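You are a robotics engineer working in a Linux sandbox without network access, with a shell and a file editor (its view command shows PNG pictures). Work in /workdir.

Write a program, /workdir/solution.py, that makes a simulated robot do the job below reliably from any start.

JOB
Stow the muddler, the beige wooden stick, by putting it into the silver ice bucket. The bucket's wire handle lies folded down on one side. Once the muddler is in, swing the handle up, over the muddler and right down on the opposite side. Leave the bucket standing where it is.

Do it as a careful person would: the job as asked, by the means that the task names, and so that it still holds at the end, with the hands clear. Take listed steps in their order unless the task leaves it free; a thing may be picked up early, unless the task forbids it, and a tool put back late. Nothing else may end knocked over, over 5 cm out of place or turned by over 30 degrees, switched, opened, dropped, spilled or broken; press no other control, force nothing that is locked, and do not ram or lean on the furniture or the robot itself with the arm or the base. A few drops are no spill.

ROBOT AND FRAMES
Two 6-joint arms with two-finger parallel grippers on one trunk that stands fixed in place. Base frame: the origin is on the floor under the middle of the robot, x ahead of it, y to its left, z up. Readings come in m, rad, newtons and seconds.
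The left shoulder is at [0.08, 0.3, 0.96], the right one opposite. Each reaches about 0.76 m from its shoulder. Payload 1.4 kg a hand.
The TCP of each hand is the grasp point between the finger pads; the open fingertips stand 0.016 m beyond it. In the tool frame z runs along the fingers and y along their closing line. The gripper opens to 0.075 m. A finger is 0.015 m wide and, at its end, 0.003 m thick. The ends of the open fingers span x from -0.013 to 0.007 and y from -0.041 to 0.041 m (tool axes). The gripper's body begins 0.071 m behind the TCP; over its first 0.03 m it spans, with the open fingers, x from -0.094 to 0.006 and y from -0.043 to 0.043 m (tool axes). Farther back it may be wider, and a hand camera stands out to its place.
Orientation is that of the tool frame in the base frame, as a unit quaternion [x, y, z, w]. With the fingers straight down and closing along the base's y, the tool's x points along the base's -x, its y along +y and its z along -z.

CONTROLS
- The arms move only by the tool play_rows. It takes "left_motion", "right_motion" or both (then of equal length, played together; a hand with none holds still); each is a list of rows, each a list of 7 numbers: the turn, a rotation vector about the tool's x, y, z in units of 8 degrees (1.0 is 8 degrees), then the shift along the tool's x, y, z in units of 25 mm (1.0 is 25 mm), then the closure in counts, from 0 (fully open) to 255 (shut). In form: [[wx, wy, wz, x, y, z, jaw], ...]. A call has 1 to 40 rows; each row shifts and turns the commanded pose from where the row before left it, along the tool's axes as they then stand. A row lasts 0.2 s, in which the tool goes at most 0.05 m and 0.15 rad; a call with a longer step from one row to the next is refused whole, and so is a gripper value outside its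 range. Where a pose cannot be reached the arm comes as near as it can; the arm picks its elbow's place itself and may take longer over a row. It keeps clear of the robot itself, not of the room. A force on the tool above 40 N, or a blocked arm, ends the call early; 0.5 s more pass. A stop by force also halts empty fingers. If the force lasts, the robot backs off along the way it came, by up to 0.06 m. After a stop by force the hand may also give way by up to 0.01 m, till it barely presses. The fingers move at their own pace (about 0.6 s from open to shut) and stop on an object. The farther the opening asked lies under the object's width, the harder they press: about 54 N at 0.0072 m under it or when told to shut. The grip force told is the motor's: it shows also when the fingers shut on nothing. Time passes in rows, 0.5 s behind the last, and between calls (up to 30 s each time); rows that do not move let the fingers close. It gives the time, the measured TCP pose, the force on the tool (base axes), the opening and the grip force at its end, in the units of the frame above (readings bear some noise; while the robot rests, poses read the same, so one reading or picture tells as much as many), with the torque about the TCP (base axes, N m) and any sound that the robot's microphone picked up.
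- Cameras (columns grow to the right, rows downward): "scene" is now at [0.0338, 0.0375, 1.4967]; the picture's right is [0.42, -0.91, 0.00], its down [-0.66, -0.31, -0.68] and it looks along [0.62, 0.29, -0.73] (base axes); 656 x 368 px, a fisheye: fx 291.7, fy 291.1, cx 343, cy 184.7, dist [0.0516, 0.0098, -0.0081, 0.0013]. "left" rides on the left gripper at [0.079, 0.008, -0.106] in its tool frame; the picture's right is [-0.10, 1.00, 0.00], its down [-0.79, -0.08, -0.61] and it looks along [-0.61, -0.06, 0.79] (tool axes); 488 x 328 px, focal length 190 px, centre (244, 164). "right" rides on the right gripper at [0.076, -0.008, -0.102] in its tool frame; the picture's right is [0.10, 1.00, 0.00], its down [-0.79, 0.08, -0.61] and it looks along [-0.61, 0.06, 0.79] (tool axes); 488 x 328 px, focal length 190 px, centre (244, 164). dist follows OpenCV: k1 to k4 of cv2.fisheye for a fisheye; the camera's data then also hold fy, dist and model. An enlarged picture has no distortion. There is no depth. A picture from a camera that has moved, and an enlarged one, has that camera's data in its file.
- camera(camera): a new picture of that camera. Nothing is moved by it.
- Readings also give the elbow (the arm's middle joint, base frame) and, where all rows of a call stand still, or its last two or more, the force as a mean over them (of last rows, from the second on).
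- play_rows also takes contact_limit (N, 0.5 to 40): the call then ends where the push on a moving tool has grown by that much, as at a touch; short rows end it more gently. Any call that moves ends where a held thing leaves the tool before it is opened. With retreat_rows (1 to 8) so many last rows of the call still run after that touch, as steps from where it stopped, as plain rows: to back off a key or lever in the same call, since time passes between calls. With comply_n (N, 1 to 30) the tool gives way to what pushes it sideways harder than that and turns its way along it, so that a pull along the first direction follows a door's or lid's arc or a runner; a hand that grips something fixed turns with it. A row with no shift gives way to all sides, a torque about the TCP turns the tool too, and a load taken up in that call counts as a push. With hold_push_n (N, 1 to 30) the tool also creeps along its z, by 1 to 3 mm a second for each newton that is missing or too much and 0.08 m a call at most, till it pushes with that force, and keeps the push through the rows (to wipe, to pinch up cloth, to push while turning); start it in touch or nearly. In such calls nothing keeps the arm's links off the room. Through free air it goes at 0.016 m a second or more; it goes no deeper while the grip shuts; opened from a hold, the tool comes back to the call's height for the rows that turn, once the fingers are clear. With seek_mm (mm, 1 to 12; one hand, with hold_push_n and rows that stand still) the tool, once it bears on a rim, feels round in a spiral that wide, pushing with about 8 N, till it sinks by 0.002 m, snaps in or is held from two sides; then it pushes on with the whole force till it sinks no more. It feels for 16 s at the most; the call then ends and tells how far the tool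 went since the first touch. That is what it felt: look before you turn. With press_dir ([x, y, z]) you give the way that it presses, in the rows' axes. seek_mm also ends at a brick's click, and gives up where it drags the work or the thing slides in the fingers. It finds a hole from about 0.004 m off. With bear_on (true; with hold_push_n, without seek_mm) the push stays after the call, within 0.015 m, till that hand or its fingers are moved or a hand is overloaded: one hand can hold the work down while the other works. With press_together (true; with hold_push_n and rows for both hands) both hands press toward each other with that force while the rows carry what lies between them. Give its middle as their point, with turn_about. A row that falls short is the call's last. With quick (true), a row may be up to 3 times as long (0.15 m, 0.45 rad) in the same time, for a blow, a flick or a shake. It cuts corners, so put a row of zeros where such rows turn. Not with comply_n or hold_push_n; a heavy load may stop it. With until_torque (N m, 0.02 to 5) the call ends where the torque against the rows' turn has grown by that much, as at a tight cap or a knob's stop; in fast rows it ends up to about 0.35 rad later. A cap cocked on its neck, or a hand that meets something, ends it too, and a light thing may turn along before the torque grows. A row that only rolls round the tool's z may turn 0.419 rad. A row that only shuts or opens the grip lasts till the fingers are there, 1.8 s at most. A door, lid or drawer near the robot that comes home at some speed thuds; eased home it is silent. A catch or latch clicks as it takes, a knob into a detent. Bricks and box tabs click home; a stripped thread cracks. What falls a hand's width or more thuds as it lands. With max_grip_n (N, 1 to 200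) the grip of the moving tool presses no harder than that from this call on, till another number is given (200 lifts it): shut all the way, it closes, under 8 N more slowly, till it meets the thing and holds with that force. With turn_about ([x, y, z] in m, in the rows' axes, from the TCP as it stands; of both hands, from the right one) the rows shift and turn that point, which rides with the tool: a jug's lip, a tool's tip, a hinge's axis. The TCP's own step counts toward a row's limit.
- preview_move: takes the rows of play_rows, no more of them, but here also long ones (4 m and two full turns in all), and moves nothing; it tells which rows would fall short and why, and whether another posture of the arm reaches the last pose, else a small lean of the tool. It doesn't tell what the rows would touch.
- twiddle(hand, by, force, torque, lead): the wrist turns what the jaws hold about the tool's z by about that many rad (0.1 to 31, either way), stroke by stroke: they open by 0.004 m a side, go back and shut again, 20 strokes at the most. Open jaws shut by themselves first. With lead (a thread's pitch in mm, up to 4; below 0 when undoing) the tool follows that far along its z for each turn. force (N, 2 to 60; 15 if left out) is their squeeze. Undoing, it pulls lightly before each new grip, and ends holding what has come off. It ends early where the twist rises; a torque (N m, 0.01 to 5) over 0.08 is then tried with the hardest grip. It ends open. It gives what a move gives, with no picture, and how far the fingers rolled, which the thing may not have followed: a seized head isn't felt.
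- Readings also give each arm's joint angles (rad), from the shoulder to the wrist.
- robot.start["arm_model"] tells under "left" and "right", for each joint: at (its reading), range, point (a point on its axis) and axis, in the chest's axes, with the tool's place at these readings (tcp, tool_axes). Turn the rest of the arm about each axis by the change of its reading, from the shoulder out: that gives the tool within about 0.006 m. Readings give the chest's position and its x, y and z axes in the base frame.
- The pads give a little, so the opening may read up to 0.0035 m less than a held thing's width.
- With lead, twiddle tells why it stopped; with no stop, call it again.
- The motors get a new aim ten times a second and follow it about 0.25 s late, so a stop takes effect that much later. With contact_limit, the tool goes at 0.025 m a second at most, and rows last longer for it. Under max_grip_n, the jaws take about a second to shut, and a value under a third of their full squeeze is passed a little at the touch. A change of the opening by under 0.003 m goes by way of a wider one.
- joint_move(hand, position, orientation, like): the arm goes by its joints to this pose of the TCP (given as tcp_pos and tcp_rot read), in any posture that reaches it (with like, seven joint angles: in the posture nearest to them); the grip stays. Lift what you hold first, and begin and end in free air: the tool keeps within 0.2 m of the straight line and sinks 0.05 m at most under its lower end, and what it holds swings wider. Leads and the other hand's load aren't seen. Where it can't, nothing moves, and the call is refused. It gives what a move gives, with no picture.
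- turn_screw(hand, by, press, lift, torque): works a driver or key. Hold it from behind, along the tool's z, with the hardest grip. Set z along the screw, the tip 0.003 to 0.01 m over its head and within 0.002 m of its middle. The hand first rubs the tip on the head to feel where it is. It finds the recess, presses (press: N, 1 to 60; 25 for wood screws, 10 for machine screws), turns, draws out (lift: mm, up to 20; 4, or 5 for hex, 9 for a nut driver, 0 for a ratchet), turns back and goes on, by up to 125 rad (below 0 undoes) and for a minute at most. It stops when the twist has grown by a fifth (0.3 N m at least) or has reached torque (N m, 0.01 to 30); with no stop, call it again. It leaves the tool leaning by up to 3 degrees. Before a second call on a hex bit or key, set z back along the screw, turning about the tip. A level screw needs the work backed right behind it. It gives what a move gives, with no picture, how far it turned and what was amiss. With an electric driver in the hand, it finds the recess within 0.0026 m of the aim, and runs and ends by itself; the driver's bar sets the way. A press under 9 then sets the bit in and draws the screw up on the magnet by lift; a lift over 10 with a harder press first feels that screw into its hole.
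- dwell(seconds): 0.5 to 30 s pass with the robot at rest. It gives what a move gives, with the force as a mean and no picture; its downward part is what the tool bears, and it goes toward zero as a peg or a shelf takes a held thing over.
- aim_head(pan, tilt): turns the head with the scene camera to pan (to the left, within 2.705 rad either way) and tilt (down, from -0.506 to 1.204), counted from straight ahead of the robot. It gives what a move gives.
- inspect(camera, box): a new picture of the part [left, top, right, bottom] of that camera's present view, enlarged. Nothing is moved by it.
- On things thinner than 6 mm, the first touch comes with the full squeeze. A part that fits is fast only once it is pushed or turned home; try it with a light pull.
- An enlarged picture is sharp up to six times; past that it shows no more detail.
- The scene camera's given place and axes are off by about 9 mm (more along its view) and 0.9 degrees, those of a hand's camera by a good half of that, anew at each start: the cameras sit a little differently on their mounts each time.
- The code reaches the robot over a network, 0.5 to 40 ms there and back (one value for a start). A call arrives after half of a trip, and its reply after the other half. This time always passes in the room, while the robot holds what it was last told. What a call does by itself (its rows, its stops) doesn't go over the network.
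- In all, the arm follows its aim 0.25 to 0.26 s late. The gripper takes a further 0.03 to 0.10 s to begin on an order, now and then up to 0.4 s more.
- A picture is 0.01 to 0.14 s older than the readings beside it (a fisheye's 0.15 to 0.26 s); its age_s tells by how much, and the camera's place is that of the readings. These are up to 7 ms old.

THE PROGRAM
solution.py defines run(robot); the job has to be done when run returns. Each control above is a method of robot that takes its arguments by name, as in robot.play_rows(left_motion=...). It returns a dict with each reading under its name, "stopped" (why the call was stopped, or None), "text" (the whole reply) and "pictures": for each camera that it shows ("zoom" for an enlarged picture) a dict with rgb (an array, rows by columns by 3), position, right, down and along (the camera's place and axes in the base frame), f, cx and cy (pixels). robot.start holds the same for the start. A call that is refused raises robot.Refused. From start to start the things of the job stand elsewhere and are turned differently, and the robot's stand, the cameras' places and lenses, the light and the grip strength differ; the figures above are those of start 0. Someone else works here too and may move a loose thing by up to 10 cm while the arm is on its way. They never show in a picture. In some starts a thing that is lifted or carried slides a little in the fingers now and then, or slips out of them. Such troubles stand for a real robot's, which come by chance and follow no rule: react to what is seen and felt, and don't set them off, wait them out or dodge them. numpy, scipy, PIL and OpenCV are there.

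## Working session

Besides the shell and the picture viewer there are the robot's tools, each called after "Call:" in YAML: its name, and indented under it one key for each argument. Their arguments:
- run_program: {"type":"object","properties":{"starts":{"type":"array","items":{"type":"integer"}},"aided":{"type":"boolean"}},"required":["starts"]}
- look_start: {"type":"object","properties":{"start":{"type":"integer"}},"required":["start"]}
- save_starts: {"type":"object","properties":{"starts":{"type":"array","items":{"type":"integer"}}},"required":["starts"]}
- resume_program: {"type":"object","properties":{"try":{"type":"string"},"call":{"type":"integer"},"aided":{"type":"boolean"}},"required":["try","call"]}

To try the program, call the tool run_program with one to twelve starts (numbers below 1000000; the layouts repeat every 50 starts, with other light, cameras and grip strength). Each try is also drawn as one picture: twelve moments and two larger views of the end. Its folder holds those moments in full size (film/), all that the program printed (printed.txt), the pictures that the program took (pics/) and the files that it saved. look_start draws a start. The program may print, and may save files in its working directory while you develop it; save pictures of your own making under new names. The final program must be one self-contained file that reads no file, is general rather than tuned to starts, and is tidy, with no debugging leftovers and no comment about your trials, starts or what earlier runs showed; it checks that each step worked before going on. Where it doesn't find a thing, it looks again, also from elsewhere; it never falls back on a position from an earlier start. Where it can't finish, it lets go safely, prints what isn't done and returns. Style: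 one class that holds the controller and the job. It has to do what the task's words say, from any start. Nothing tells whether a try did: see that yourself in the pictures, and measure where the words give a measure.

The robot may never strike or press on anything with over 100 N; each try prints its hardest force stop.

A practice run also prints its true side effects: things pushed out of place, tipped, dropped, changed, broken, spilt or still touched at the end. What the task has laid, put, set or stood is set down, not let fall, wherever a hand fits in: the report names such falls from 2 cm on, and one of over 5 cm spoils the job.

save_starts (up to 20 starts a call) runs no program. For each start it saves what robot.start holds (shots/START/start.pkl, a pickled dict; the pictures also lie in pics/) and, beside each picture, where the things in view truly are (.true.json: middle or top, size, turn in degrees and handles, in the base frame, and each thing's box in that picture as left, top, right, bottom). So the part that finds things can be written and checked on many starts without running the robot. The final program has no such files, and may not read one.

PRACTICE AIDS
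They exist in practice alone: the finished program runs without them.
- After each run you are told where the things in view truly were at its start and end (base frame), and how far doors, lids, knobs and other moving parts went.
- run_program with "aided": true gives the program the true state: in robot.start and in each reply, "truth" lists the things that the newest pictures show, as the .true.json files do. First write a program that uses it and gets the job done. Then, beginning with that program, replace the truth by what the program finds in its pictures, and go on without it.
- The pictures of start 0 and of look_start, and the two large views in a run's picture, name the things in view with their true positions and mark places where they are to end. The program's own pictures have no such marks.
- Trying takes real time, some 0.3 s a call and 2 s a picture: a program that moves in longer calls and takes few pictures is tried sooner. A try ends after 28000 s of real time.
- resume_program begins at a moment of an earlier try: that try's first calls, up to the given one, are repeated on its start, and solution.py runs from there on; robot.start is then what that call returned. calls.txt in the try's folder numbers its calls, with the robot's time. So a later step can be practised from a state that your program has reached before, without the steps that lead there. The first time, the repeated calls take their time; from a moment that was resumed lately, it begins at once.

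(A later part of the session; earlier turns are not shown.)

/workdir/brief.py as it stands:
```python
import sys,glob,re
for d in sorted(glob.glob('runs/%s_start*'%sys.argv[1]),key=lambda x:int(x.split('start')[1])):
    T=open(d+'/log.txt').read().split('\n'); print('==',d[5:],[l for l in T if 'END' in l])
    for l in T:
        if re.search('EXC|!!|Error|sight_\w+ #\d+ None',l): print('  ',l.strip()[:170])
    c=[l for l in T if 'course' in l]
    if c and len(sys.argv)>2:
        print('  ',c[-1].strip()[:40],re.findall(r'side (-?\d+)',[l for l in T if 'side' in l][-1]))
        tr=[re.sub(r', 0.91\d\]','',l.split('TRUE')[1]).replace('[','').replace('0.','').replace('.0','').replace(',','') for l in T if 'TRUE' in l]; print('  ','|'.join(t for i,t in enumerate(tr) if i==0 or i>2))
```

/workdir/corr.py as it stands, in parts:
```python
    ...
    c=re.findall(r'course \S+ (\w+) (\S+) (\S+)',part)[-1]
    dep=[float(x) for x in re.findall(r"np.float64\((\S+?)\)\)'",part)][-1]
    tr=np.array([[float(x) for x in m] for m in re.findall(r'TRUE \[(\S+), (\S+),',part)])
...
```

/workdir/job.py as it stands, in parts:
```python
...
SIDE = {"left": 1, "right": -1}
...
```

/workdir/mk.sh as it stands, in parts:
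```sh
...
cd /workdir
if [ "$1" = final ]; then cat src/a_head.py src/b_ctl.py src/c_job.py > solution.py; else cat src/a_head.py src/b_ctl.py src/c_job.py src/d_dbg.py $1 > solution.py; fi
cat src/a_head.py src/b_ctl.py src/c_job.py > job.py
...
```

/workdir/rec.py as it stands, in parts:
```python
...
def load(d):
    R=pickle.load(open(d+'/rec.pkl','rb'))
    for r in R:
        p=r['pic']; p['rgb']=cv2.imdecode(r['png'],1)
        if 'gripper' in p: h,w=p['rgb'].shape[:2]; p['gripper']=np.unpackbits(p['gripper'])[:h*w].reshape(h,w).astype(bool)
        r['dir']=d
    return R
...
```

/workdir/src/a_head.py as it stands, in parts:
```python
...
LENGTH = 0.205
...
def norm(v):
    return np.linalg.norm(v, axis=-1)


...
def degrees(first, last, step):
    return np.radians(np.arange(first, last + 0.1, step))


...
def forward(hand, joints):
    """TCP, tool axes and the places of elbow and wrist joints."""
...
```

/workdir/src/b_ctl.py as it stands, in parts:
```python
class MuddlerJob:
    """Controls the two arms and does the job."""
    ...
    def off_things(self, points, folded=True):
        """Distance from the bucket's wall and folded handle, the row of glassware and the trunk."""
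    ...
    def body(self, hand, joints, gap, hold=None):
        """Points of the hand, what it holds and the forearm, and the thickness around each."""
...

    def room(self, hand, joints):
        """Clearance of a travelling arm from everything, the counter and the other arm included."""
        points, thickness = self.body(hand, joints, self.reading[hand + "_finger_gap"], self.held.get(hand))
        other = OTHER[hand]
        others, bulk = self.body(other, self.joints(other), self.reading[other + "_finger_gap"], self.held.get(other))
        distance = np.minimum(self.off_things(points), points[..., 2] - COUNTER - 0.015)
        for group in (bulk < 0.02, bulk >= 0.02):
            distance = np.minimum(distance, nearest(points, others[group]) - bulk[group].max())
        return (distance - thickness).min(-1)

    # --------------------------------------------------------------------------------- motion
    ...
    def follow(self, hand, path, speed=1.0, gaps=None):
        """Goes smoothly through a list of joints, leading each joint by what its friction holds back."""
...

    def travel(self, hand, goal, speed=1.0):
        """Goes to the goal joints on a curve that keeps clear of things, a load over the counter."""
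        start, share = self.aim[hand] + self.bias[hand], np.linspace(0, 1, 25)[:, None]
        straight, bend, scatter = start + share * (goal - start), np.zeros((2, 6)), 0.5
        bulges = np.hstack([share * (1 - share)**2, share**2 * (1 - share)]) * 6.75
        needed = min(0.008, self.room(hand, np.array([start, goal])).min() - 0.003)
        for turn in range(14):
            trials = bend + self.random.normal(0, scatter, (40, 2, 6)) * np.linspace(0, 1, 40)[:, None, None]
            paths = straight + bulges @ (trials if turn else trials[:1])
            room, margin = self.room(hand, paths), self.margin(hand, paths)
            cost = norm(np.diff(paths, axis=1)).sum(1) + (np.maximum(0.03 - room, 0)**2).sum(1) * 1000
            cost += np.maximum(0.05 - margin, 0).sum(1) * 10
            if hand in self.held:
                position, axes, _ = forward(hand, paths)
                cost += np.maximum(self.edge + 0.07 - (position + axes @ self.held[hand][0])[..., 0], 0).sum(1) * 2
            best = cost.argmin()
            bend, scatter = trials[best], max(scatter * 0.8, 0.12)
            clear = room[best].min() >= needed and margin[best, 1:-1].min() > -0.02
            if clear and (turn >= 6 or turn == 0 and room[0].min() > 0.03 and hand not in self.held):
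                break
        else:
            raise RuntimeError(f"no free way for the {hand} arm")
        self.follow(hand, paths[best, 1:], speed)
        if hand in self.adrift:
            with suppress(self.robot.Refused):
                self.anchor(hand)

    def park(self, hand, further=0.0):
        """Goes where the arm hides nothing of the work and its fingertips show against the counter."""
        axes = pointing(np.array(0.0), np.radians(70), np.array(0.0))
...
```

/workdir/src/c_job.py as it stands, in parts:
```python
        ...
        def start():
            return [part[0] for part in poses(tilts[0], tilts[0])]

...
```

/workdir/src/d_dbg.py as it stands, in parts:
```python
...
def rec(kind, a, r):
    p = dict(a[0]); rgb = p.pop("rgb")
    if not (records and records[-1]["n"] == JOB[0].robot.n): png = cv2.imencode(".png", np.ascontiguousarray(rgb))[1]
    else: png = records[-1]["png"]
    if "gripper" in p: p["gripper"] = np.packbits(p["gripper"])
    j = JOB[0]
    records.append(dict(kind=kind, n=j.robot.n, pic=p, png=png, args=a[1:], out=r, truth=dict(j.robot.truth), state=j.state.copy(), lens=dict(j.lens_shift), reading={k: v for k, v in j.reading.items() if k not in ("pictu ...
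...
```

Call:
run_program:
  starts: [72,74,35,26,42,47,39,55]
  aided: true

```text
start 72: the program ran to its end; ended at 440 s after 154 calls; force stops 0; side effects: none; picture: runs/046_start72/film.png
truly, at the start (base frame, m): muddler middle [0.609, -0.303, 0.834], turned -150.0 degrees; ice bucket middle [0.606, -0.015, 0.915], turned -86.0 degrees; ice bucket handle middle [0.542, -0.019, 0.987], turned to 93.0 degrees (shut 93.0, open -93.0); jigger middle [0.78, -0.285, 0.864], turned -90.0 degrees; cocktail cherry middle [0.779, 0.316, 0.833], turned -40.0 degrees; garnish dish middle [0.795, 0.28, 0.835], turned -88.0 degrees; top tool unit drawer middle [0.73, -0.172, 0.692], slid to 0.0 (shut 0.0, open 0.475); bar spoon middle [0.755, -0.093, 0.824], turned -88.0 degrees; tumbler middle [0.795, -0.4, 0.866], turned -90.0 degrees; cocktail cherry middle [0.811, 0.282, 0.833], turned 10.0 degrees; cocktail cherry middle [0.811, 0.35, 0.833], turned -90.0 degrees; cocktail cherry middle [0.811, 0.214, 0.833], turned 110.0 degrees; shot glass middle [0.785, 0.48, 0.85], turned -90.0 degrees
truly, at the end (base frame, m): muddler middle [0.615, -0.007, 0.904], turned -59.0 degrees; ice bucket middle [0.614, -0.015, 0.915], turned -85.0 degrees; ice bucket handle middle [0.677, -0.008, 0.987], turned to -93.0 degrees (shut 93.0, open -93.0); shot glass middle [0.785, 0.48, 0.85], turned -90.0 degrees; tumbler middle [0.795, -0.4, 0.866], turned -90.0 degrees; jigger middle [0.78, -0.285, 0.864], turned -90.0 degrees; shot glass middle [0.785, 0.56, 0.85], turned -90.0 degrees; tumbler middle [0.807, -0.52, 0.866], turned -90.0 degrees; cocktail cherry middle [0.811, 0.35, 0.833], turned -90.0 degrees; garnish dish middle [0.795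, 0.28, 0.835], turned -88.0 degrees; cocktail cherry middle [0.811, 0.282, 0.833], turned 10.0 degrees; tumbler middle [0.795, -0.64, 0.866], turned -90.0 degrees
truly, parts that move: ice bucket handle turns from 93 (shut) to -93 (open) degrees: 93 at the start, -93 to 93 on the way, -93 at the end; top tool unit drawer slides from 0 (shut) to 475 (open) mm: 0 at the start, 0 to 0 on the way, 0 at the end; second tool unit drawer slides from 0 (shut) to 475 (open) mm: 0 at the start, 0 to 0 on the way, 0 at the end
Done: the muddler is in the bucket and the handle lies on the other side.

start 74: the program ran to its end; ended at 512 s after 219 calls; force stops 0; side effects: none; picture: runs/046_start74/film.png
truly, at the start (base frame, m): muddler middle [0.622, -0.088, 0.834], turned -113.0 degrees; ice bucket middle [0.568, 0.146, 0.915], turned -167.0 degrees; ice bucket handle middle [0.555, 0.208, 0.987], turned to 93.0 degrees (shut 93.0, open -93.0); jigger middle [0.78, -0.285, 0.864], turned -90.0 degrees; garnish dish middle [0.795, 0.28, 0.835], turned -88.0 degrees; top tool unit drawer middle [0.73, -0.172, 0.692], slid to 0.0 (shut 0.0, open 0.475); tumbler middle [0.795, -0.4, 0.866], turned -90.0 degrees; cocktail cherry middle [0.811, 0.282, 0.833], turned 10.0 degrees; shot glass middle [0.785, 0.48, 0.85], turned -90.0 degrees
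truly, at the end (base frame, m): muddler middle [0.564, 0.146, 0.904], turned -20.0 degrees; ice bucket middle [0.568, 0.143, 0.915], turned -168.0 degrees; ice bucket handle middle [0.582, 0.081, 0.987], turned to -93.0 degrees (shut 93.0, open -93.0); tumbler middle [0.795, -0.4, 0.866], turned -90.0 degrees; jigger middle [0.78, -0.285, 0.864], turned -90.0 degrees; shot glass middle [0.785, 0.48, 0.85], turned -90.0 degrees; tumbler middle [0.807, -0.52, 0.866], turned -90.0 degrees; cocktail cherry middle [0.779, 0.316, 0.833], turned -40.0 degrees; shot glass middle [0.785, 0.56, 0.85], turned -90.0 degrees; ice cube middle [0.601, 0.104, 0.836], turned -41.0 degrees; cocktail cherry middle [0.811, 0.35, 0.833], turned -90.0 degrees; garnish dish middle [0.795, 0.28, 0.835], turned -88.0 degrees; tumbler middle [0.795, -0.64, 0.866], turned -90.0 degrees; cocktail cherry middle [0.811, 0.282, 0.833], turned 10.0 degrees
truly, parts that move: ice bucket handle turns from 93 (shut) to -93 (open) degrees: 93 at the start, -93 to 93 on the way, -93 at the end; top tool unit drawer slides from 0 (shut) to 475 (open) mm: 0 at the start, 0 to 0 on the way, 0 at the end; second tool unit drawer slides from 0 (shut) to 475 (open) mm: 0 at the start, 0 to 0 on the way, 0 at the end; third tool unit drawer slides from 0 (shut) to 475 (open) mm: 0 at the start, 0 to 0 on the way, 0 at the end
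Done: the muddler is in the bucket and the handle lies on the other side.

start 35: the program ran to its end; ended at 320 s after 122 calls; force stops 0; side effects: none; picture: runs/046_start35/film.png
truly, at the start (base frame, m): muddler middle [0.688, -0.207, 0.834], turned -116.0 degrees; ice bucket middle [0.626, 0.175, 0.915], turned -72.0 degrees; ice bucket handle middle [0.565, 0.157, 0.987], turned to 93.0 degrees (shut 93.0, open -93.0); jigger middle [0.83, -0.285, 0.864], turned -90.0 degrees; top tool unit drawer middle [0.78, -0.172, 0.692], slid to 0.0 (shut 0.0, open 0.475)
truly, at the end (base frame, m): muddler middle [0.628, 0.181, 0.905], turned -44.0 degrees; ice bucket middle [0.631, 0.177, 0.915], turned -73.0 degrees; ice bucket handle middle [0.692, 0.196, 0.987], turned to -93.0 degrees (shut 93.0, open -93.0); ice cube middle [0.661, 0.208, 0.836], turned 54.0 degrees; ice cube middle [0.631, 0.177, 0.836], turned -66.0 degrees; ice cube middle [0.602, 0.146, 0.836], turned -126.0 degrees; ice cube middle [0.676, 0.174, 0.836], turned -11.0 degrees; ice cube middle [0.639, 0.134, 0.836], turned -67.0 degrees; tumbler middle [0.845, -0.4, 0.866], turned -90.0 degrees; jigger middle [0.83, -0.285, 0.864], turned -90.0 degrees; shot glass middle [0.835, 0.48, 0.85], turned -90.0 degrees; tumbler middle [0.857, -0.52, 0.866], turned -90.0 degrees; cocktail cherry middle [0.829, 0.316, 0.833], turned -40.0 degrees
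truly, parts that move: ice bucket handle turns from 93 (shut) to -93 (open) degrees: 93 at the start, -93 to 93 on the way, -93 at the end; top tool unit drawer slides from 0 (shut) to 475 (open) mm: 0 at the start, 0 to 0 on the way, 0 at the end; second tool unit drawer slides from 0 (shut) to 475 (open) mm: 0 at the start, 0 to 0 on the way, 0 at the end; third tool unit drawer slides from 0 (shut) to 475 (open) mm: 0 at the start, 0 to 0 on the way, 0 at the end
Done: the muddler is in the bucket and the handle lies on the other side.

start 26: the program ran to its end; ended at 568 s after 199 calls; force stops 0; side effects: none; picture: runs/046_start26/film.png
truly, at the start (base frame, m): muddler middle [0.679, -0.241, 0.834], turned -176.0 degrees; ice bucket middle [0.635, 0.019, 0.915], turned -147.0 degrees; ice bucket handle middle [0.601, 0.073, 0.987], turned to 93.0 degrees (shut 93.0, open -93.0); top tool unit drawer middle [0.78, -0.222, 0.692], slid to 0.0 (shut 0.0, open 0.475); jigger middle [0.83, -0.335, 0.864], turned -90.0 degrees
truly, at the end (base frame, m): ice bucket middle [0.639, 0.014, 0.915], turned -146.0 degrees; ice bucket handle middle [0.675, -0.039, 0.987], turned to -93.0 degrees (shut 93.0, open -93.0); shot glass middle [0.835, 0.43, 0.85], turned -90.0 degrees; jigger middle [0.83, -0.335, 0.864], turned -90.0 degrees; shot glass middle [0.835, 0.51, 0.85], turned -90.0 degrees; tumbler middle [0.845, -0.45, 0.866], turned -90.0 degrees
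truly, parts that move: ice bucket handle turns from 93 (shut) to -93 (open) degrees: 93 at the start, -93 to 93 on the way, -93 at the end; top tool unit drawer slides from 0 (shut) to 475 (open) mm: 0 at the start, 0 to 0 on the way, 0 at the end; second tool unit drawer slides from 0 (shut) to 475 (open) mm: 0 at the start, 0 to 0 on the way, 0 at the end; third tool unit drawer slides from 0 (shut) to 475 (open) mm: 0 at the start, 0 to 0 on the way, 0 at the end
Done: the muddler is in the bucket and the handle lies on the other side.

start 42: the program ran to its end; ended at 308 s after 116 calls; force stops 0; side effects: none; picture: runs/046_start42/film.png
truly, at the start (base frame, m): muddler middle [0.538, -0.152, 0.834], turned 115.0 degrees; ice bucket middle [0.572, 0.144, 0.915], turned -66.0 degrees; ice bucket handle middle [0.513, 0.119, 0.987], turned to 93.0 degrees (shut 93.0, open -93.0); tumbler middle [0.807, -0.32, 0.866], turned -90.0 degrees; tumbler middle [0.795, -0.2, 0.866], turned -90.0 degrees; tumbler middle [0.795, -0.44, 0.866], turned -90.0 degrees; bar spoon middle [0.755, 0.106, 0.824], turned -88.0 degrees; garnish dish middle [0.795, 0.48, 0.835], turned -88.0 degrees; jigger middle [0.78, -0.085, 0.864], turned -90.0 degrees
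truly, at the end (base frame, m): muddler middle [0.573, 0.151, 0.904], turned -39.0 degrees; ice bucket middle [0.575, 0.143, 0.915], turned -65.0 degrees; ice bucket handle middle [0.632, 0.171, 0.987], turned to -93.0 degrees (shut 93.0, open -93.0); soda button middle [0.615, -0.69, 0.861], slid to -0.0 (shut 0.0, open 0.004); ice cube middle [0.614, 0.148, 0.836], turned -2.0 degrees; cola button middle [0.615, -0.749, 0.861], slid to -0.0 (shut 0.0, open 0.004); ice cube middle [0.59, 0.103, 0.836], turned -58.0 degrees; tumbler middle [0.795, -0.44, 0.866], turned -90.0 degrees; garnish dish middle [0.795, 0.48, 0.835], turned -88.0 degrees; cocktail cherry middle [0.811, 0.414, 0.833], turned 110.0 degrees; tumbler middle [0.807, -0.32, 0.866], turned -90.0 degrees; coaster middle [0.81, -0.56, 0.823], turned -90.0 degrees; mixer main switch middle [0.61, -0.822, 0.866], turned to 90.0 degrees (shut 0.0, open 90.0)
truly, parts that move: ice bucket handle turns from 93 (shut) to -93 (open) degrees: 93 at the start, -93 to 93 on the way, -93 at the end; soda button slides from 0 (shut) to 4 (open) mm: -0 at the start, -0 to -0 on the way, -0 at the end; cola button slides from 0 (shut) to 4 (open) mm: -0 at the start, -0 to -0 on the way, -0 at the end; mixer main switch turns from 0 (shut) to 90 (open) degrees: 90 at the start, 90 to 90 on the way, 90 at the end; top tool unit drawer slides from 0 (shut) to 475 (open) mm: 0 at the start, 0 to 0 on the way, 0 at the end; second tool unit drawer slides from 0 (shut) to 475 (open) mm: 0 at the start, 0 to 0 on the way, 0 at the end
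Done: the muddler is in the bucket and the handle lies on the other side.

start 47: the program ran to its end; ended at 389 s after 160 calls; force stops 0; side effects: none; picture: runs/046_start47/film.png
truly, at the start (base frame, m): muddler middle [0.63, -0.181, 0.834], turned 127.0 degrees; ice bucket middle [0.606, 0.148, 0.915], turned -98.0 degrees; ice bucket handle middle [0.543, 0.158, 0.987], turned to 93.0 degrees (shut 93.0, open -93.0); jigger middle [0.78, -0.285, 0.864], turned -90.0 degrees; garnish dish middle [0.795, 0.28, 0.835], turned -88.0 degrees; top tool unit drawer middle [0.73, -0.172, 0.692], slid to 0.0 (shut 0.0, open 0.475); tumbler middle [0.795, -0.4, 0.866], turned -90.0 degrees; shot glass middle [0.785, 0.48, 0.85], turned -90.0 degrees
truly, at the end (base frame, m): muddler middle [0.609, 0.15, 0.904], turned -12.0 degrees; ice bucket middle [0.614, 0.146, 0.915], turned -100.0 degrees; ice bucket handle middle [0.677, 0.137, 0.987], turned to -93.0 degrees (shut 93.0, open -93.0); ice cube middle [0.615, 0.145, 0.836], turned -93.0 degrees; ice cube middle [0.651, 0.168, 0.836], turned 22.0 degrees; shot glass middle [0.785, 0.48, 0.85], turned -90.0 degrees; tumbler middle [0.795, -0.4, 0.866], turned -90.0 degrees; cocktail cherry middle [0.779, 0.316, 0.833], turned -40.0 degrees; jigger middle [0.78, -0.285, 0.864], turned -90.0 degrees; shot glass middle [0.785, 0.56, 0.85], turned -90.0 degrees; ice cube middle [0.607, 0.103, 0.836], turned -93.0 degrees; tumbler middle [0.807, -0.52, 0.866], turned -90.0 degrees; ice cube middle [0.648, 0.113, 0.836], turned -31.0 degrees; cocktail cherry middle [0.811, 0.35, 0.833], turned -90.0 degrees; garnish dish middle [0.795, 0.28, 0.835], turned -88.0 degrees; cocktail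 cherry middle [0.811, 0.282, 0.833], turned 10.0 degrees
truly, parts that move: ice bucket handle turns from 93 (shut) to -93 (open) degrees: 93 at the start, -93 to 93 on the way, -93 at the end; top tool unit drawer slides from 0 (shut) to 475 (open) mm: 0 at the start, 0 to 0 on the way, 0 at the end; second tool unit drawer slides from 0 (shut) to 475 (open) mm: 0 at the start, 0 to 0 on the way, 0 at the end; third tool unit drawer slides from 0 (shut) to 475 (open) mm: 0 at the start, 0 to 0 on the way, 0 at the end
Done: the muddler is in the bucket and the handle lies on the other side.

start 39: the program ran to its end; ended at 316 s after 122 calls; force stops 0; side effects: none; picture: runs/046_start39/film.png
truly, at the start (base frame, m): muddler middle [0.668, -0.23, 0.834], turned -117.0 degrees; ice bucket middle [0.555, 0.083, 0.915], turned -90.0 degrees; ice bucket handle middle [0.491, 0.084, 0.987], turned to 93.0 degrees (shut 93.0, open -93.0); jigger middle [0.78, -0.285, 0.864], turned -90.0 degrees; garnish dish middle [0.795, 0.28, 0.835], turned -88.0 degrees; top tool unit drawer middle [0.73, -0.172, 0.692], slid to 0.0 (shut 0.0, open 0.475); tumbler middle [0.795, -0.4, 0.866], turned -90.0 degrees
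truly, at the end (base frame, m): muddler middle [0.562, 0.081, 0.905], turned 7.0 degrees; ice bucket middle [0.567, 0.083, 0.915], turned -89.0 degrees; ice bucket handle middle [0.63, 0.086, 0.987], turned to -93.0 degrees (shut 93.0, open -93.0); tumbler middle [0.795, -0.4, 0.866], turned -90.0 degrees; shot glass middle [0.785, 0.48, 0.85], turned -90.0 degrees; jigger middle [0.78, -0.285, 0.864], turned -90.0 degrees; ice cube middle [0.6, 0.111, 0.836], turned 37.0 degrees; cocktail cherry middle [0.779, 0.316, 0.833], turned -40.0 degrees; tumbler middle [0.807, -0.52, 0.866], turned -90.0 degrees; shot glass middle [0.785, 0.56, 0.85], turned -90.0 degrees; ice cube middle [0.566, 0.083, 0.836], turned -82.0 degrees; ice cube middle [0.528, 0.061, 0.836], turned -142.0 degrees; cocktail cherry middle [0.811, 0.35, 0.833], turned -90.0 degrees; cocktail cherry middle [0.779, 0.248, 0.833], turned 60.0 degrees; garnish dish middle [0.795, 0.28, 0.835], turned -88.0 degrees; tumbler middle [0.795, -0.64, 0.866], turned -90.0 degrees
truly, parts that move: ice bucket handle turns from 93 (shut) to -93 (open) degrees: 93 at the start, -93 to 93 on the way, -93 at the end; top tool unit drawer slides from 0 (shut) to 475 (open) mm: 0 at the start, 0 to 0 on the way, 0 at the end; second tool unit drawer slides from 0 (shut) to 475 (open) mm: 0 at the start, 0 to 0 on the way, 0 at the end; third tool unit drawer slides from 0 (shut) to 475 (open) mm: 0 at the start, 0 to 0 on the way, 0 at the end
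Done: the muddler is in the bucket and the handle lies on the other side.

start 55: the program ran to its end; ended at 462 s after 157 calls; force stops 0; side effects: none; picture: runs/046_start55/film.png
truly, at the start (base frame, m): muddler middle [0.569, -0.284, 0.834], turned -140.0 degrees; ice bucket middle [0.572, 0.001, 0.915], turned -87.0 degrees; ice bucket handle middle [0.508, -0.001, 0.987], turned to 93.0 degrees (shut 93.0, open -93.0); garnish dish middle [0.795, 0.23, 0.835], turned -88.0 degrees; shot glass middle [0.785, 0.43, 0.85], turned -90.0 degrees; shot glass middle [0.785, 0.51, 0.85], turned -90.0 degrees
truly, at the end (base frame, m): muddler middle [0.562, -0.042, 0.904], turned -7.0 degrees; ice bucket middle [0.566, -0.049, 0.915], turned -72.0 degrees; ice bucket handle middle [0.626, -0.028, 0.987], turned to -93.0 degrees (shut 93.0, open -93.0); shot glass middle [0.785, 0.43, 0.85], turned -90.0 degrees; shot glass middle [0.785, 0.51, 0.85], turned -90.0 degrees; tumbler middle [0.795, -0.45, 0.866], turned -90.0 degrees; jigger middle [0.78, -0.335, 0.864], turned -90.0 degrees; cocktail cherry middle [0.811, 0.3, 0.833], turned -90.0 degrees; tumbler middle [0.807, -0.57, 0.866], turned -90.0 degrees; garnish dish middle [0.795, 0.23, 0.835], turned -88.0 degrees
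truly, parts that move: ice bucket handle turns from 93 (shut) to -93 (open) degrees: 93 at the start, -93 to 93 on the way, -93 at the end; top tool unit drawer slides from 0 (shut) to 475 (open) mm: 0 at the start, 0 to 0 on the way, 0 at the end; second tool unit drawer slides from 0 (shut) to 475 (open) mm: 0 at the start, 0 to 0 on the way, 0 at the end
Done: the muddler is in the bucket and the handle lies on the other side.
```

```bash
cd /workdir && cat > ice.py <<'E'
import glob,re,sys,numpy as np
for d in sorted(glob.glob(f'runs/{sys.argv[1]}_start*')):
    T=open(d+'/log.txt').read(); print('==',d[5:],re.findall(r'TURN (\S+)',T)[:1],'other:',[e[:34] for e in re.findall(r"EXC \w+ \w+\(.(.*)",T) if 'ice' not in e],re.findall(r'!! (\d+)',T))
    for part in T.split('> put_in')[1:]:
        part=re.split(r'< put_in|EXC',part)[0]
        f=re.findall(r'follow \w+ #\d+ \[(.*?)\] err \[(.*?)\] F \[(.*?)\] gap (\S+)',part); low=min(f,key=lambda x:float(x[0].split()[2]))
        pl=re.findall(r'plan_entry #\d+ \((\S+), \((\S+), (\S+), (\S+), (\S+)\)\)',part)[-1]
        b=re.findall(r"true \(\[(\S+), (\S+), 0.91\d\], (\S+), \S+, \S+\) side (\S+)",part)[0]
        print('   cost',pl[0][:4],'az-true side %d'%((np.degrees(float(pl[1]))-float(b[2]))%360),'lean %d'%np.degrees(float(pl[4])).round(),'err',' '.join(low[1].split()),'gap',low[3],'bucket',*b)
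E
python3 ice.py 046; python3 brief.py 046 1 | grep -E "^    [0-9]" | cut -c1-150
```

```text
== 046_start26 ['13'] other: ['the muddler could not be picked up'] []
   cost 3.31 az-true side 192 lean 24 err 2.2 -0.4 25.1 gap 0.02 bucket 0.635 0.019 123.0 123
   cost 3.33 az-true side 224 lean 22 err 3.5 -1.2 22.4 gap 0.02 bucket 0.635 0.019 123.0 123
   cost 4.65 az-true side 209 lean 22 err 3.5 -3.6 24.2 gap 0.02 bucket 0.635 0.019 123.0 123
   cost 7.10 az-true side 239 lean 22 err 0.9 -1.1 0.4 gap 0.02 bucket 0.636 0.019 123.0 123
== 046_start35 ['-13'] other: [] []
   cost 0.59 az-true side 165 lean 22 err 1.9 -2.1 21.3 gap 0.0205 bucket 0.626 0.175 -162.0 -164
   cost 0.79 az-true side 118 lean 22 err 0.2 -1.5 0.8 gap 0.0205 bucket 0.626 0.175 -162.0 -164
== 046_start39 ['13'] other: [] []
   cost 0.02 az-true side 133 lean 24 err 1.5 -1.8 20.2 gap 0.0208 bucket 0.555 0.083 -180.0 -179
   cost -0.1 az-true side 181 lean 24 err 0.4 0.2 2.3 gap 0.0208 bucket 0.555 0.083 -180.0 -179
== 046_start42 ['20'] other: [] []
   cost -0.2 az-true side 140 lean 24 err 4.5 -0.8 19.2 gap 0.0205 bucket 0.572 0.144 -156.0 -155
   cost 0.31 az-true side 119 lean 22 err 0.1 -0.8 0.5 gap 0.0205 bucket 0.572 0.143 -155.0 -155
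== 046_start47 ['-13'] other: ['a move of the right arm failed: th', 'a move of the right arm failed: th'] ['42', '61']
   cost 0.28 az-true side 165 lean 24 err 0.6 -0.8 22.9 gap 0.0206 bucket 0.606 0.148 172.0 171
   cost 1.63 az-true side 178 lean 22 err -0.3 0.7 -2.3 gap 0.0206 bucket 0.606 0.148 172.0 171
== 046_start55 ['20'] other: [] []
   cost 0.62 az-true side 137 lean 22 err -0.2 -1. 22. gap 0.0202 bucket 0.572 0.001 -177.0 -179
   cost 9.95 az-true side 178 lean 22 err 3.2 -2.5 5.8 gap 0.019 bucket 0.565 -0.049 -162.0 -179
== 046_start72 ['-13'] other: [] []
   cost 1.01 az-true side 166 lean 22 err -0.4 -0.5 21.9 gap 0.0204 bucket 0.606 -0.015 -176.0 -177
   cost 1.50 az-true side 134 lean 22 err 4.5 -2.2 24.6 gap 0.0204 bucket 0.606 -0.015 -176.0 -177
   cost 2.07 az-true side 119 lean 24 err 0.3 0.7 3.6 gap 0.0204 bucket 0.606 -0.015 -176.0 -177
== 046_start74 ['-20'] other: ['a move of the right arm failed: th', 'a move of the right arm failed: th', 'a move of the right arm failed: th', 'a move of the right arm failed: th', 'a move of the right arm failed: th'] ['41', '60', '81', '100', '121']
   cost -0.0 az-true side 217 lean 22 err -1. -0.2 24.5 gap 0.0206 bucket 0.568 0.146 103.0 101
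   cost 0.07 az-true side 238 lean 22 err 0.6 -1.3 2.3 gap 0.0205 bucket 0.568 0.146 103.0 101
    636 019 -147 0 93| 636 019 -147 0 93| 636 019 -147 0 93| 638 015 -147 0 52.3| 638 015 -147 0 -75| 639 014 -146 0 -93
    626 175 -72 0 93| 626 175 -72 0 93| 626 175 -72 0 93| 63 176 -72 0 52.4| 631 177 -73 0 -69| 631 177 -73 0 -93
    555 083 -90 0 93| 555 083 -90 0 93| 555 083 -90 0 93| 557 083 -90 0 54.9| 566 083 -89 0 -62.8| 567 083 -89 0 -93
    572 143 -65 0 93| 572 143 -65 0 93| 572 143 -65 0 93| 573 144 -66 0 52.9| 575 143 -65 0 -69.3| 575 143 -65 0 -93
    606 148 -98 0 93| 606 148 -98 0 93| 606 148 -98 0 93| 607 148 -98 0 53.8| 613 147 -100 0 -64.2| 614 146 -100 0 -93
    565 -049 -72 0 93| 565 -049 -72 0 93| 565 -049 -72 0 93| 565 -049 -72 0 52.2| 565 -049 -72 0 -71.4| 566 -049 -72 0 -93
    606 -015 -86 0 93| 606 -015 -86 0 93| 606 -015 -86 0 93| 613 -014 -86 0 55.3| 614 -014 -85 0 -69.2| 614 -015 -85 0 -93
    568 146 -167 0 93| 568 146 -167 0 93| 568 146 -167 0 93| 568 145 -167 0 53.5| 568 143 -168 0 -65.5| 568 143 -168 0 -93/workdir/brief.py:5: SyntaxWarning: invalid escape sequence '\w'
  if re.search('EXC|!!|Error|sight_\w+ #\d+ None',l): print('  ',l.strip()[:170])
```

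```bash
cd /workdir && sed -n '/> put_in/,/> look_inside/p' runs/046_start55/log.txt | grep -v -E "sight_stick|draw_back" | cut -c1-260 | sed 's/np.float64//g; s/array//g; s/  */ /g; s/bias ((.*)),)//; s/ [0-9.]*s$//' | head -48; grep -E "!!" runs/046_start74/log.txt | cut -c1-130 | head -2; grep -B3 -E "!!" runs/046_start74/log.txt | grep -E "check_hold|grip|follow" | cut -c1-130 | sed 's/  */ /g' | head -6
```

```text
 > put_in (left) call 60 t 157.9
 - plan_entry #60 (0.6231, (-0.6807, 0.0000, 0.6109, 0.3840))
 . follow left #61 [0.463 0.097 1.194] err [-1.6 0.4 -8.8] F [0.6, 0.6, -1.5] gap 0.0202
 - check_hold #62 None ([ 0.033 -0.0004 0.0724], [-0.4424 -0.0009 -0.8968])
 - sight_bucket #63 arr(180,) ('B [0.5699 0.0119] true ([0.572, 0.001, 0.915], -177.0, 0, 93.0) side -179 bias (([ 1.4, 0.5, 0.2, 3.5, 1.3, -4.8]),)', [0.93])
 . follow left #64 [0.504 0.066 1.123] err [ 0.6 0.2 -6.6] F [-1.7, 2.0, -2.7] gap 0.0202
 - check_hold #65 None ([ 0.0333 -0.0002 0.0723], [-0.4427 -0.0012 -0.8967])
 - sight_bucket #66 arr(180,) ('B [0.5697 0.0121] true ([0.572, 0.001, 0.915], -177.0, 0, 93.0) side -179 bias (([ 1.4, 0.5, 0.2, 3.5, 1.3, -4.7]),)', [0.87])
 . follow left #67 [0.55 0.028 1.043] err [-0.1 -0.3 2.2] F [-5.2, 2.9, -3.8] gap 0.0202
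 - sight_bucket #68 arr(180,) ('B [0.5689 0.0126] true ([0.572, 0.001, 0.915], -177.0, 0, 93.0) side -179 bias (([ 1.4, 0.5, 0.1, 3.6, 1.3, -4.6]),)', [0.93])
 . follow left #69 [0.561 0.019 0.994] err [-0.2 -1. 22. ] F [-1.2, 1.8, 6.4] gap 0.0202
 . follow left #71 [0.463 0.098 1.193] err [ 0.1 0.5 -1.6] F [1.0, -0.8, -1.8] gap 0.0202
 EXC stow RuntimeError("ice holds the muddler's foot up") 1103
 . follow right #72 [ 0.44 -0.43 1. ] err [-0. -0.4 5.4] F [1.3, -0.8, 0.9] gap 0.0482
 > stow () call 72 t 193.1
 - plan_entry #72 (1.2616, (0.0175, 0.0000, 0.7854, 0.3840))
 TURN 20
 > put_in (left) call 72 t 193.1
 - plan_entry #72 (1.2616, (0.0175, 0.0000, 0.7854, 0.3840))
 . follow left #74 [0.409 0.01 1.172] err [ 0.1 -0.2 -0.6] F [3.4, -3.6, 3.5] gap 0.0199
 - check_hold #75 None ([ 0.0462 -0.0004 0.0639], [-0.5934 -0.0009 -0.8049])
 - sight_bucket #76 arr(180,) ('B [ 0.5612 -0.0199] true ([0.565, -0.049, 0.915], -162.0, 0, 93.0) side -179 bias (([ 2.2, 0.4, 0.4, 4. , 1.8, -4.4]),)', [0.2, 0.86])
 - plan_entry #76 (3.9478, (0.0175, 0.0000, 0.6109, 0.3840))
 . follow left #79 [ 0.427 -0.022 1.193] err [-0.7 -0.7 -5.6] F [-1.9, 5.6, -7.9] gap 0.0197
 - check_hold #80 None ([ 0.0464 -0.0003 0.0582], [-0.6301 -0.0009 -0.7765])
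 - sight_bucket #81 None ('B [ 0.5612 -0.0199] true ([0.565, -0.049, 0.915], -162.0, 0, 93.0) side -179 bias (([ 2.2, 0.4, 0.4, 4. , 1.8, -4.4]),)', [0.58, 0.58, 0.6])
 > survey (left, 1) call 81 t 236.4
 . follow left #83 [0.471 0.057 1.131] err [ 0.4 -1.2 -2.3] F [5.0, -0.5, 2.2] gap 0.0197
 - sight_bucket #84 arr(180,) ('B [ 0.5688 -0.03 ] true ([0.565, -0.049, 0.915], -162.0, 0, 93.0) side -179 bias (([ 2.4, 0.4, 0.2, 3.3, 1.4, -4.7]),)', [0.76, 0.76])
 < survey #84 arr(180,)
 - plan_entry #84 (9.9556, (0.2793, 1.6581, 0.7854, 0.3840))
 . follow left #87 [ 0.42 -0.072 1.17 ] err [-1.3 -0.6 -0.8] F [2.9, -3.7, 2.9] gap 0.019
 - check_hold #88 None ([0.0406 0.0004 0.0504], [-0.6864 -0.0012 -0.7272])
 - sight_bucket #89 None ('B [ 0.5688 -0.03 ] true ([0.565, -0.049, 0.915], -162.0, 0, 93.0) side -179 bias (([ 2.4, 0.4, 0.2, 3.3, 1.4, -4.7]),)', [0.44, 0.56, 0.48])
 . follow left #90 [ 0.48 -0.05 1.101] err [ 0.4 -0.3 -3.2] F [-2.7, 3.1, -2.5] gap 0.019
 - check_hold #91 None ([0.0392 0.0007 0.0442], [-0.717 -0.0054 -0.697 ])
 - sight_bucket #92 arr(180,) ('B [ 0.5703 -0.0304] true ([0.565, -0.049, 0.915], -162.0, 0, 93.0) side -179 bias (([ 2.3, 0.5, 0.2, 3.3, 1.5, -5.1]),)', [0.85, 0.82])
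 . follow left #93 [ 0.549 -0.032 1.022] err [0.1 0.3 1.6] F [-6.1, 3.6, -3.6] gap 0.019
 - sight_bucket #94 arr(180,) ('B [ 0.5701 -0.0285] true ([0.565, -0.049, 0.915], -162.0, 0, 93.0) side -179 bias (([ 2.1, 0.5, 0.2, 3.4, 1.7, -4.9]),)', [0.87])
 . follow left #95 [ 0.568 -0.024 0.976] err [ 3.2 -2.5 5.8] F [-6.2, 3.5, -2.0] gap 0.019
 - grip #96 None ('left', (0.025,), 0.0253, 0.0, 'F', [-0.5, 0.0, 0.0])
 - grip #97 None ('left', (0.048,), 0.0482, 0.0, 'F', [2.1, -1.4, 1.1])
 - let_go #97 None (None, ([ 0.5739, -0.0281, 0.9833]))
 . follow left #98 [ 0.558 -0.002 1.009] err [1.8 0.3 2.2] F [5.9, -5.1, 1.9] gap 0.0482
 < put_in #98
 > look_inside (left) call 98 t 292.5
     !! 41 play_rows stopped in row 16 (right hand): the held thing left the tool; the commanded pose is now the measured one []
     !! 60 play_rows stopped in row 12 (right hand): the held thing left the tool; the commanded pose is now the measured one []
 . follow right #57 [ 0.641 -0.143 0.826] err [-1.2 0.7 11.9] F [-9.9, -0.7, 1.9] gap 0.0479
 - grip #58 None ('right', (0, 5), 0.0187, 4.1, 'F', [6.5, 0.6, 2.7]) 0.0s
 - grip #59 None ('right', (0,), 0.0182, 47.3, 'F', [-6.5, 0.1, 1.4]) 0.0s
 . follow right #97 [ 0.674 -0.148 0.824] err [ 5.2 1.4 16.7] F [2.8, 0.5, 1.7] gap 0.0478
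 - grip #98 None ('right', (0, 5), 0.0176, 6.0, 'F', [-1.8, 0.3, 2.1]) 0.0s
 - grip #99 None ('right', (0,), 0.017, 54.1, 'F', [-2.0, -0.1, 1.7]) 0.0s
```

```bash
cd /workdir && sed -n '68,76p' runs/046_start55/calls.txt | tr '\n' ';'; ls runs/046_start55/film | tr '\n' ' '; cat > solution.py <<'E'
def run(robot):
    for camera in ("scene", "left"):
        reply = robot.camera(camera=camera)
        print(camera, [(t["name"], t["centre"], t["yaw"], t["tilt"]) for t in reply["truth"] if t["name"] in ("muddler", "ice bucket")])
    print(reply["left_tcp_pos"])
E
```

```text
68 177.4 s camera;69 182.3 s play_rows;70 190.8 s play_rows;71 191.9 s play_rows;72 193.1 s play_rows;73 205.4 s play_rows;74 213.5 s play_rows;75 213.5 s camera;76 213.8 s camera;00_0s.png 01_13s.png 02_49s.png 03_73s.png 04_88s.png 05_135s.png 06_168s.png 07_225s.png 08_288s.png 09_317s.png 10_418s.png 11_462s.png 
```

Call:
resume_program:
  try: "runs/046_start55"
  call: 72
  aided: true

```text
start 55: the program crashed; ended at 193 s after 2 calls; force stops 0; side effects: muddler is still touched; picture: runs/047_start55/film.png
truly, at the start (base frame, m): muddler middle [0.569, -0.284, 0.834], turned -140.0 degrees; ice bucket middle [0.572, 0.001, 0.915], turned -87.0 degrees; ice bucket handle middle [0.508, -0.001, 0.987], turned to 93.0 degrees (shut 93.0, open -93.0); garnish dish middle [0.795, 0.23, 0.835], turned -88.0 degrees; shot glass middle [0.785, 0.43, 0.85], turned -90.0 degrees; shot glass middle [0.785, 0.51, 0.85], turned -90.0 degrees
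truly, at the end (base frame, m): muddler middle [0.5, 0.059, 1.124], turned -41.0 degrees; ice bucket middle [0.572, 0.001, 0.915], turned -87.0 degrees; ice bucket handle middle [0.508, -0.001, 0.987], turned to 93.0 degrees (shut 93.0, open -93.0); jigger middle [0.78, -0.335, 0.864], turned -90.0 degrees; tumbler middle [0.795, -0.45, 0.866], turned -90.0 degrees; tumbler middle [0.807, -0.57, 0.866], turned -90.0 degrees
truly, parts that move: ice bucket handle turns from 93 (shut) to -93 (open) degrees: 93 at the start, 93 to 93 on the way, 93 at the end; top tool unit drawer slides from 0 (shut) to 475 (open) mm: 0 at the start, 0 to 0 on the way, 0 at the end; second tool unit drawer slides from 0 (shut) to 475 (open) mm: 0 at the start, 0 to 0 on the way, 0 at the end
scene [('muddler', [0.5, 0.059, 1.124], -41.0, 124), ('ice bucket', [0.572, 0.001, 0.915], -87.0, 0)]
left [('muddler', [0.5, 0.059, 1.124], -41.0, 124), ('ice bucket', [0.572, 0.001, 0.915], -87.0, 0)]
Traceback (most recent call last):
  File "solution.py", line 5, in run
    print(reply["left_tcp_pos"])
          ~~~~~^^^^^^^^^^^^^^^^
KeyError: 'left_tcp_pos'
```

```bash
cd /workdir && cat > solution.py <<'E'
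def run(robot):
    for camera in ("scene", "left"):
        reply = robot.camera(camera=camera)
    print([(t["name"], t["centre"], t["yaw"], t["tilt"]) for t in reply["truth"] if t["name"] in ("muddler", "ice bucket")], robot.start["left_tcp_pos"], robot.start["left_joint angles"])
E
cat > trav.py <<'E'
from rec import *
M=pickle.load(open('runs/046_start55/moves.pkl','rb')); m=[x for x in M if x['n']==74][0]
r=[r for r in load('runs/046_start55') if r['n']==75][0]
print('from',m['before'],'to',m['aim'])
class F: Refused=KeyError; start=r['reading']
for seed in range(8):
    j=MuddlerJob(F); j.state[:]=r['state']; j.edge=0.47; j.random=np.random.default_rng(seed); j.held['left']=(np.array([0.0333,-0.0002,0.0723]),np.array([-0.4427,-0.0012,-0.8967]))
    j.aim['left']=m['before']; got=[]; j.follow=lambda h,p,s: got.append(p)
    j.travel('left',m['aim']+j.bias['left'],0.7); p=np.vstack([m['before']+j.bias['left'],got[0]])
    D=np.stack([np.interp(np.linspace(0,24,241),np.arange(25),c) for c in p.T],1)
    pos,ax,_=forward('left',p); foot=pos+ax@(j.held['left'][0]-j.held['left'][1]*LENGTH/2)
    print(seed,'coarse %.3f dense %.3f'%(j.room('left',p).min(),j.room('left',D).min()),'length %.1f'%norm(np.diff(p,axis=0)).sum(),'foot step %.3f low %.3f'%(norm(np.diff(foot,axis=0)).max(),foot[:,2].min()))
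E
python3 -W ignore trav.py
```

```text
from [-0.4066  0.1047  1.1697  0.7576 -0.2824  0.2306] to [-0.9837  0.1288  1.3329  0.5803  0.8795 -0.3646]
0 coarse -0.031 dense -0.031 length 2.7 foot step 0.101 low 1.021
1 coarse -0.031 dense -0.031 length 2.5 foot step 0.074 low 1.029
2 coarse -0.031 dense -0.031 length 3.0 foot step 0.094 low 1.042
3 coarse -0.031 dense -0.031 length 3.6 foot step 0.140 low 1.003
4 coarse -0.031 dense -0.031 length 2.8 foot step 0.092 low 1.010
5 coarse -0.031 dense -0.031 length 2.4 foot step 0.096 low 0.983
6 coarse -0.031 dense -0.031 length 3.2 foot step 0.135 low 0.967
7 coarse -0.031 dense -0.031 length 3.2 foot step 0.104 low 1.028
```

Call:
resume_program:
  try: "runs/046_start55"
  call: 73
  aided: true

```text
start 55: the program ran to its end; ended at 205 s after 2 calls; force stops 0; side effects: muddler is still touched; picture: runs/048_start55/film.png
truly, at the start (base frame, m): muddler middle [0.569, -0.284, 0.834], turned -140.0 degrees; ice bucket middle [0.572, 0.001, 0.915], turned -87.0 degrees; ice bucket handle middle [0.508, -0.001, 0.987], turned to 93.0 degrees (shut 93.0, open -93.0); garnish dish middle [0.795, 0.23, 0.835], turned -88.0 degrees; shot glass middle [0.785, 0.43, 0.85], turned -90.0 degrees; shot glass middle [0.785, 0.51, 0.85], turned -90.0 degrees
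truly, at the end (base frame, m): muddler middle [0.736, 0.183, 1.144], turned 2.0 degrees; ice bucket middle [0.572, 0.001, 0.915], turned -87.0 degrees; ice bucket handle middle [0.508, -0.001, 0.987], turned to 93.0 degrees (shut 93.0, open -93.0); garnish dish middle [0.795, 0.23, 0.835], turned -88.0 degrees; jigger middle [0.78, -0.335, 0.864], turned -90.0 degrees; tumbler middle [0.795, -0.45, 0.866], turned -90.0 degrees; tumbler middle [0.807, -0.57, 0.866], turned -90.0 degrees; shot glass middle [0.785, 0.43, 0.85], turned -90.0 degrees
truly, parts that move: ice bucket handle turns from 93 (shut) to -93 (open) degrees: 93 at the start, 93 to 93 on the way, 93 at the end
[('muddler', [0.736, 0.183, 1.144], 2.0, 147), ('ice bucket', [0.572, 0.001, 0.915], -87.0, 0)] [0.6626, 0.1841, 1.2097] [0.255, 0.468, 0.0, 1.044, 0.133, 1.747, -0.25]
```

```bash
cd /workdir && cp job.py job_old.py && python3 - <<'E'
def sub(p,*pairs):
    s=open(p).read()
    for a,b in pairs:
        assert s.count(a)==1,a
        s=s.replace(a,b)
    open(p,'w').write(s)
s=open('src/b_ctl.py').read()
a,b=s.index('    def travel('),s.index('        if hand in self.adrift:')
s=s[:a]+'''    def travel(self, hand, goal, speed=1.0):
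        """Goes to the goal joints on a curve that keeps clear of things, a load over the counter."""
        start, bend, scatter = self.aim[hand] + self.bias[hand], np.zeros((2, 6)), 0.5
        needed = np.minimum(self.clearances(hand, np.array([start, goal])).min(0) - 0.003, 0.008)

        def curves(bends, count):
            """Paths, and along them how much clearance is to spare and how far the joints are from their ends."""
            share = np.linspace(0, 1, count)[:, None]
            paths = start + share * (goal - start) + 6.75 * share * (1 - share) * np.hstack([1 - share, share]) @ bends
            return paths, (self.clearances(hand, paths) - needed).min(-1), self.margin(hand, paths)

        for turn in range(14):
            trials = bend + self.random.normal(0, scatter, (40, 2, 6)) * np.linspace(0, 1, 40)[:, None, None]
            paths, spare, margin = curves(trials if turn else trials[:1], 25 if turn < 7 else 60)
            steps = norm(np.gradient(paths, axis=1))
            cost = (steps * (1 + 10000 * np.maximum(0.022 - spare, 0)**2)).sum(1)
            cost += np.maximum(0.05 - margin, 0).mean(1) * 250
            if hand in self.held:
                position, axes, _ = forward(hand, paths)
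                cost += np.maximum(self.edge + 0.07 - (position + axes @ self.held[hand][0])[..., 0], 0).mean(1) * 50
            bend, scatter = trials[cost.argmin()], max(scatter * 0.8, 0.12)
            path, spare, margin = curves(bend, 121)
            clear = spare.min() >= 0 and margin[5:-5].min() > -0.02
            if clear and (turn >= 6 or turn == 0 and spare.min() > 0.022 and hand not in self.held):
                break
        else:
            raise RuntimeError(f"no free way for the {hand} arm")
        self.follow(hand, path[1:], speed)
'''+s[b:]
open('src/b_ctl.py','w').write(s)
sub('src/b_ctl.py',
('''    def room(self, hand, joints):
        """Clearance of a travelling arm from everything, the counter and the other arm included."""
''','''    def clearances(self, hand, joints):
        """How far each point of a travelling arm is from everything, the counter and the other arm included."""
'''),
('''        return (distance - thickness).min(-1)
''','''        return distance - thickness

    def room(self, hand, joints):
        return self.clearances(hand, joints).min(-1)
'''))
E
./mk.sh; cat > travs.py <<'E'
import sys,glob,pickle,re,time,numpy as np,job,job_old
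from job import *
from multiprocessing import Pool
def one(d):
    M=pickle.load(open(d+'/moves.pkl','rb')); R=pickle.load(open(d+'/rec.pkl','rb')); T=open(d+'/log.txt').read()
    holds=[(int(n),np.array(a.split(),float),np.array(b.split(),float)) for n,a,b in re.findall(r'check_hold #(\d+) None \(\[(.*?)\], \[(.*?)\]\)',T)]
    edge=0.47 if min([r['truth']['jigger']['centre'][0] for r in R if 'jigger' in r['truth']]+[0.83])<0.8 else 0.52
    last={};out=[]
    for m in M:
        h=m['hand']; rs=[r for r in R if r['n']<m['n'] and r['state'][-2]>0]
        if m['speed']>=0.7 and rs and len(last)==2 and norm(m['aim']-last[h]['aim'])>0.05:
            r=rs[-1]; st=r['state'] if len(r['state'])==14 else np.delete(r['state'],[6,13]); reading=dict(r['reading'])
            for k in SIDE:
                p,a,_=forward(k,last[k]['read']); reading[k+'_tcp_pos']=p; reading[k+'_tcp_rot']=Rotation.from_matrix(a).as_quat()
            class F: Refused=KeyError; start=reading
            row=[d[5:],m['n'],m['speed']]
            for mod in (job_old,job):
                j=mod.MuddlerJob(F); j.state[:]=st; j.edge=edge; j.aim[h]=last[h]['aim']; got=[]; j.follow=lambda h,p,s: got.append(p)
                if m['speed']==0.7: j.held[h]=[x for x in holds if x[0]<m['n']][-1][1:]
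                t=time.process_time()
                try: j.travel(h,m['aim']+j.bias[h])
                except RuntimeError: row+=[np.nan]*3; continue
                t=time.process_time()-t; p=np.vstack([j.aim[h]+j.bias[h],got[0]])
                D=np.stack([np.interp(np.linspace(0,len(p)-1,241),np.arange(len(p)),c) for c in p.T],1)
                pts,th=j.body(h,D,reading[h+'_finger_gap'],j.held.get(h)); pts=pts.copy(); far=(pts[...,0]<0.3); pts[far]=[0.4,0,2]
                c=(j.off_things(pts)-th).min(1)
                row+=[c.min()-min(0.008,c[0]-0.003,c[-1]-0.003),norm(np.diff(p,axis=0)).sum(),t]
            out.append(row)
        last[h]=m
    return out
if __name__=='__main__':
    with Pool(2) as p: rows=sum(p.map(one,sorted(sum([glob.glob(f'runs/{r}_start*') for r in sys.argv[1:]],[]))),[])
    A=np.array([r[3:] for r in rows]); print(len(A),'travels')
    for name,k in (('old',0),('new',3)): print(name,'no way',np.isnan(A[:,k]).sum(),'too near',(A[:,k]<-0.001).sum(),'worst %.3f'%np.nanmin(A[:,k]),'length %.2f max %.1f cpu %.1f max %.1f'%(np.nanmean(A[:,k+1]),np.nanmax(A[:,k+1]),np.nanmean(A[:,k+2]),np.nanmax(A[:,k+2])))
    for r in rows:
        if not (r[3]>-0.001 and r[6]>-0.001): print(*r[:3],np.round(r[3:],3))
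E
OMP_NUM_THREADS=1 OPENBLAS_NUM_THREADS=1 timeout 570 python3 -W ignore travs.py 046 039
```

```text
351 travels
old no way 0 too near 2 worst -0.012 length 2.12 max 5.0 cpu 0.5 max 3.5
new no way 0 too near 0 worst 0.002 length 2.08 max 5.1 cpu 0.6 max 2.8
046_start47 83 0.7 [-0.012  2.799  1.735  0.003  2.782  1.414]
046_start55 79 0.7 [-2.000e-03  2.438e+00  1.322e+00  1.100e-02  1.073e+00  9.470e-01]
```

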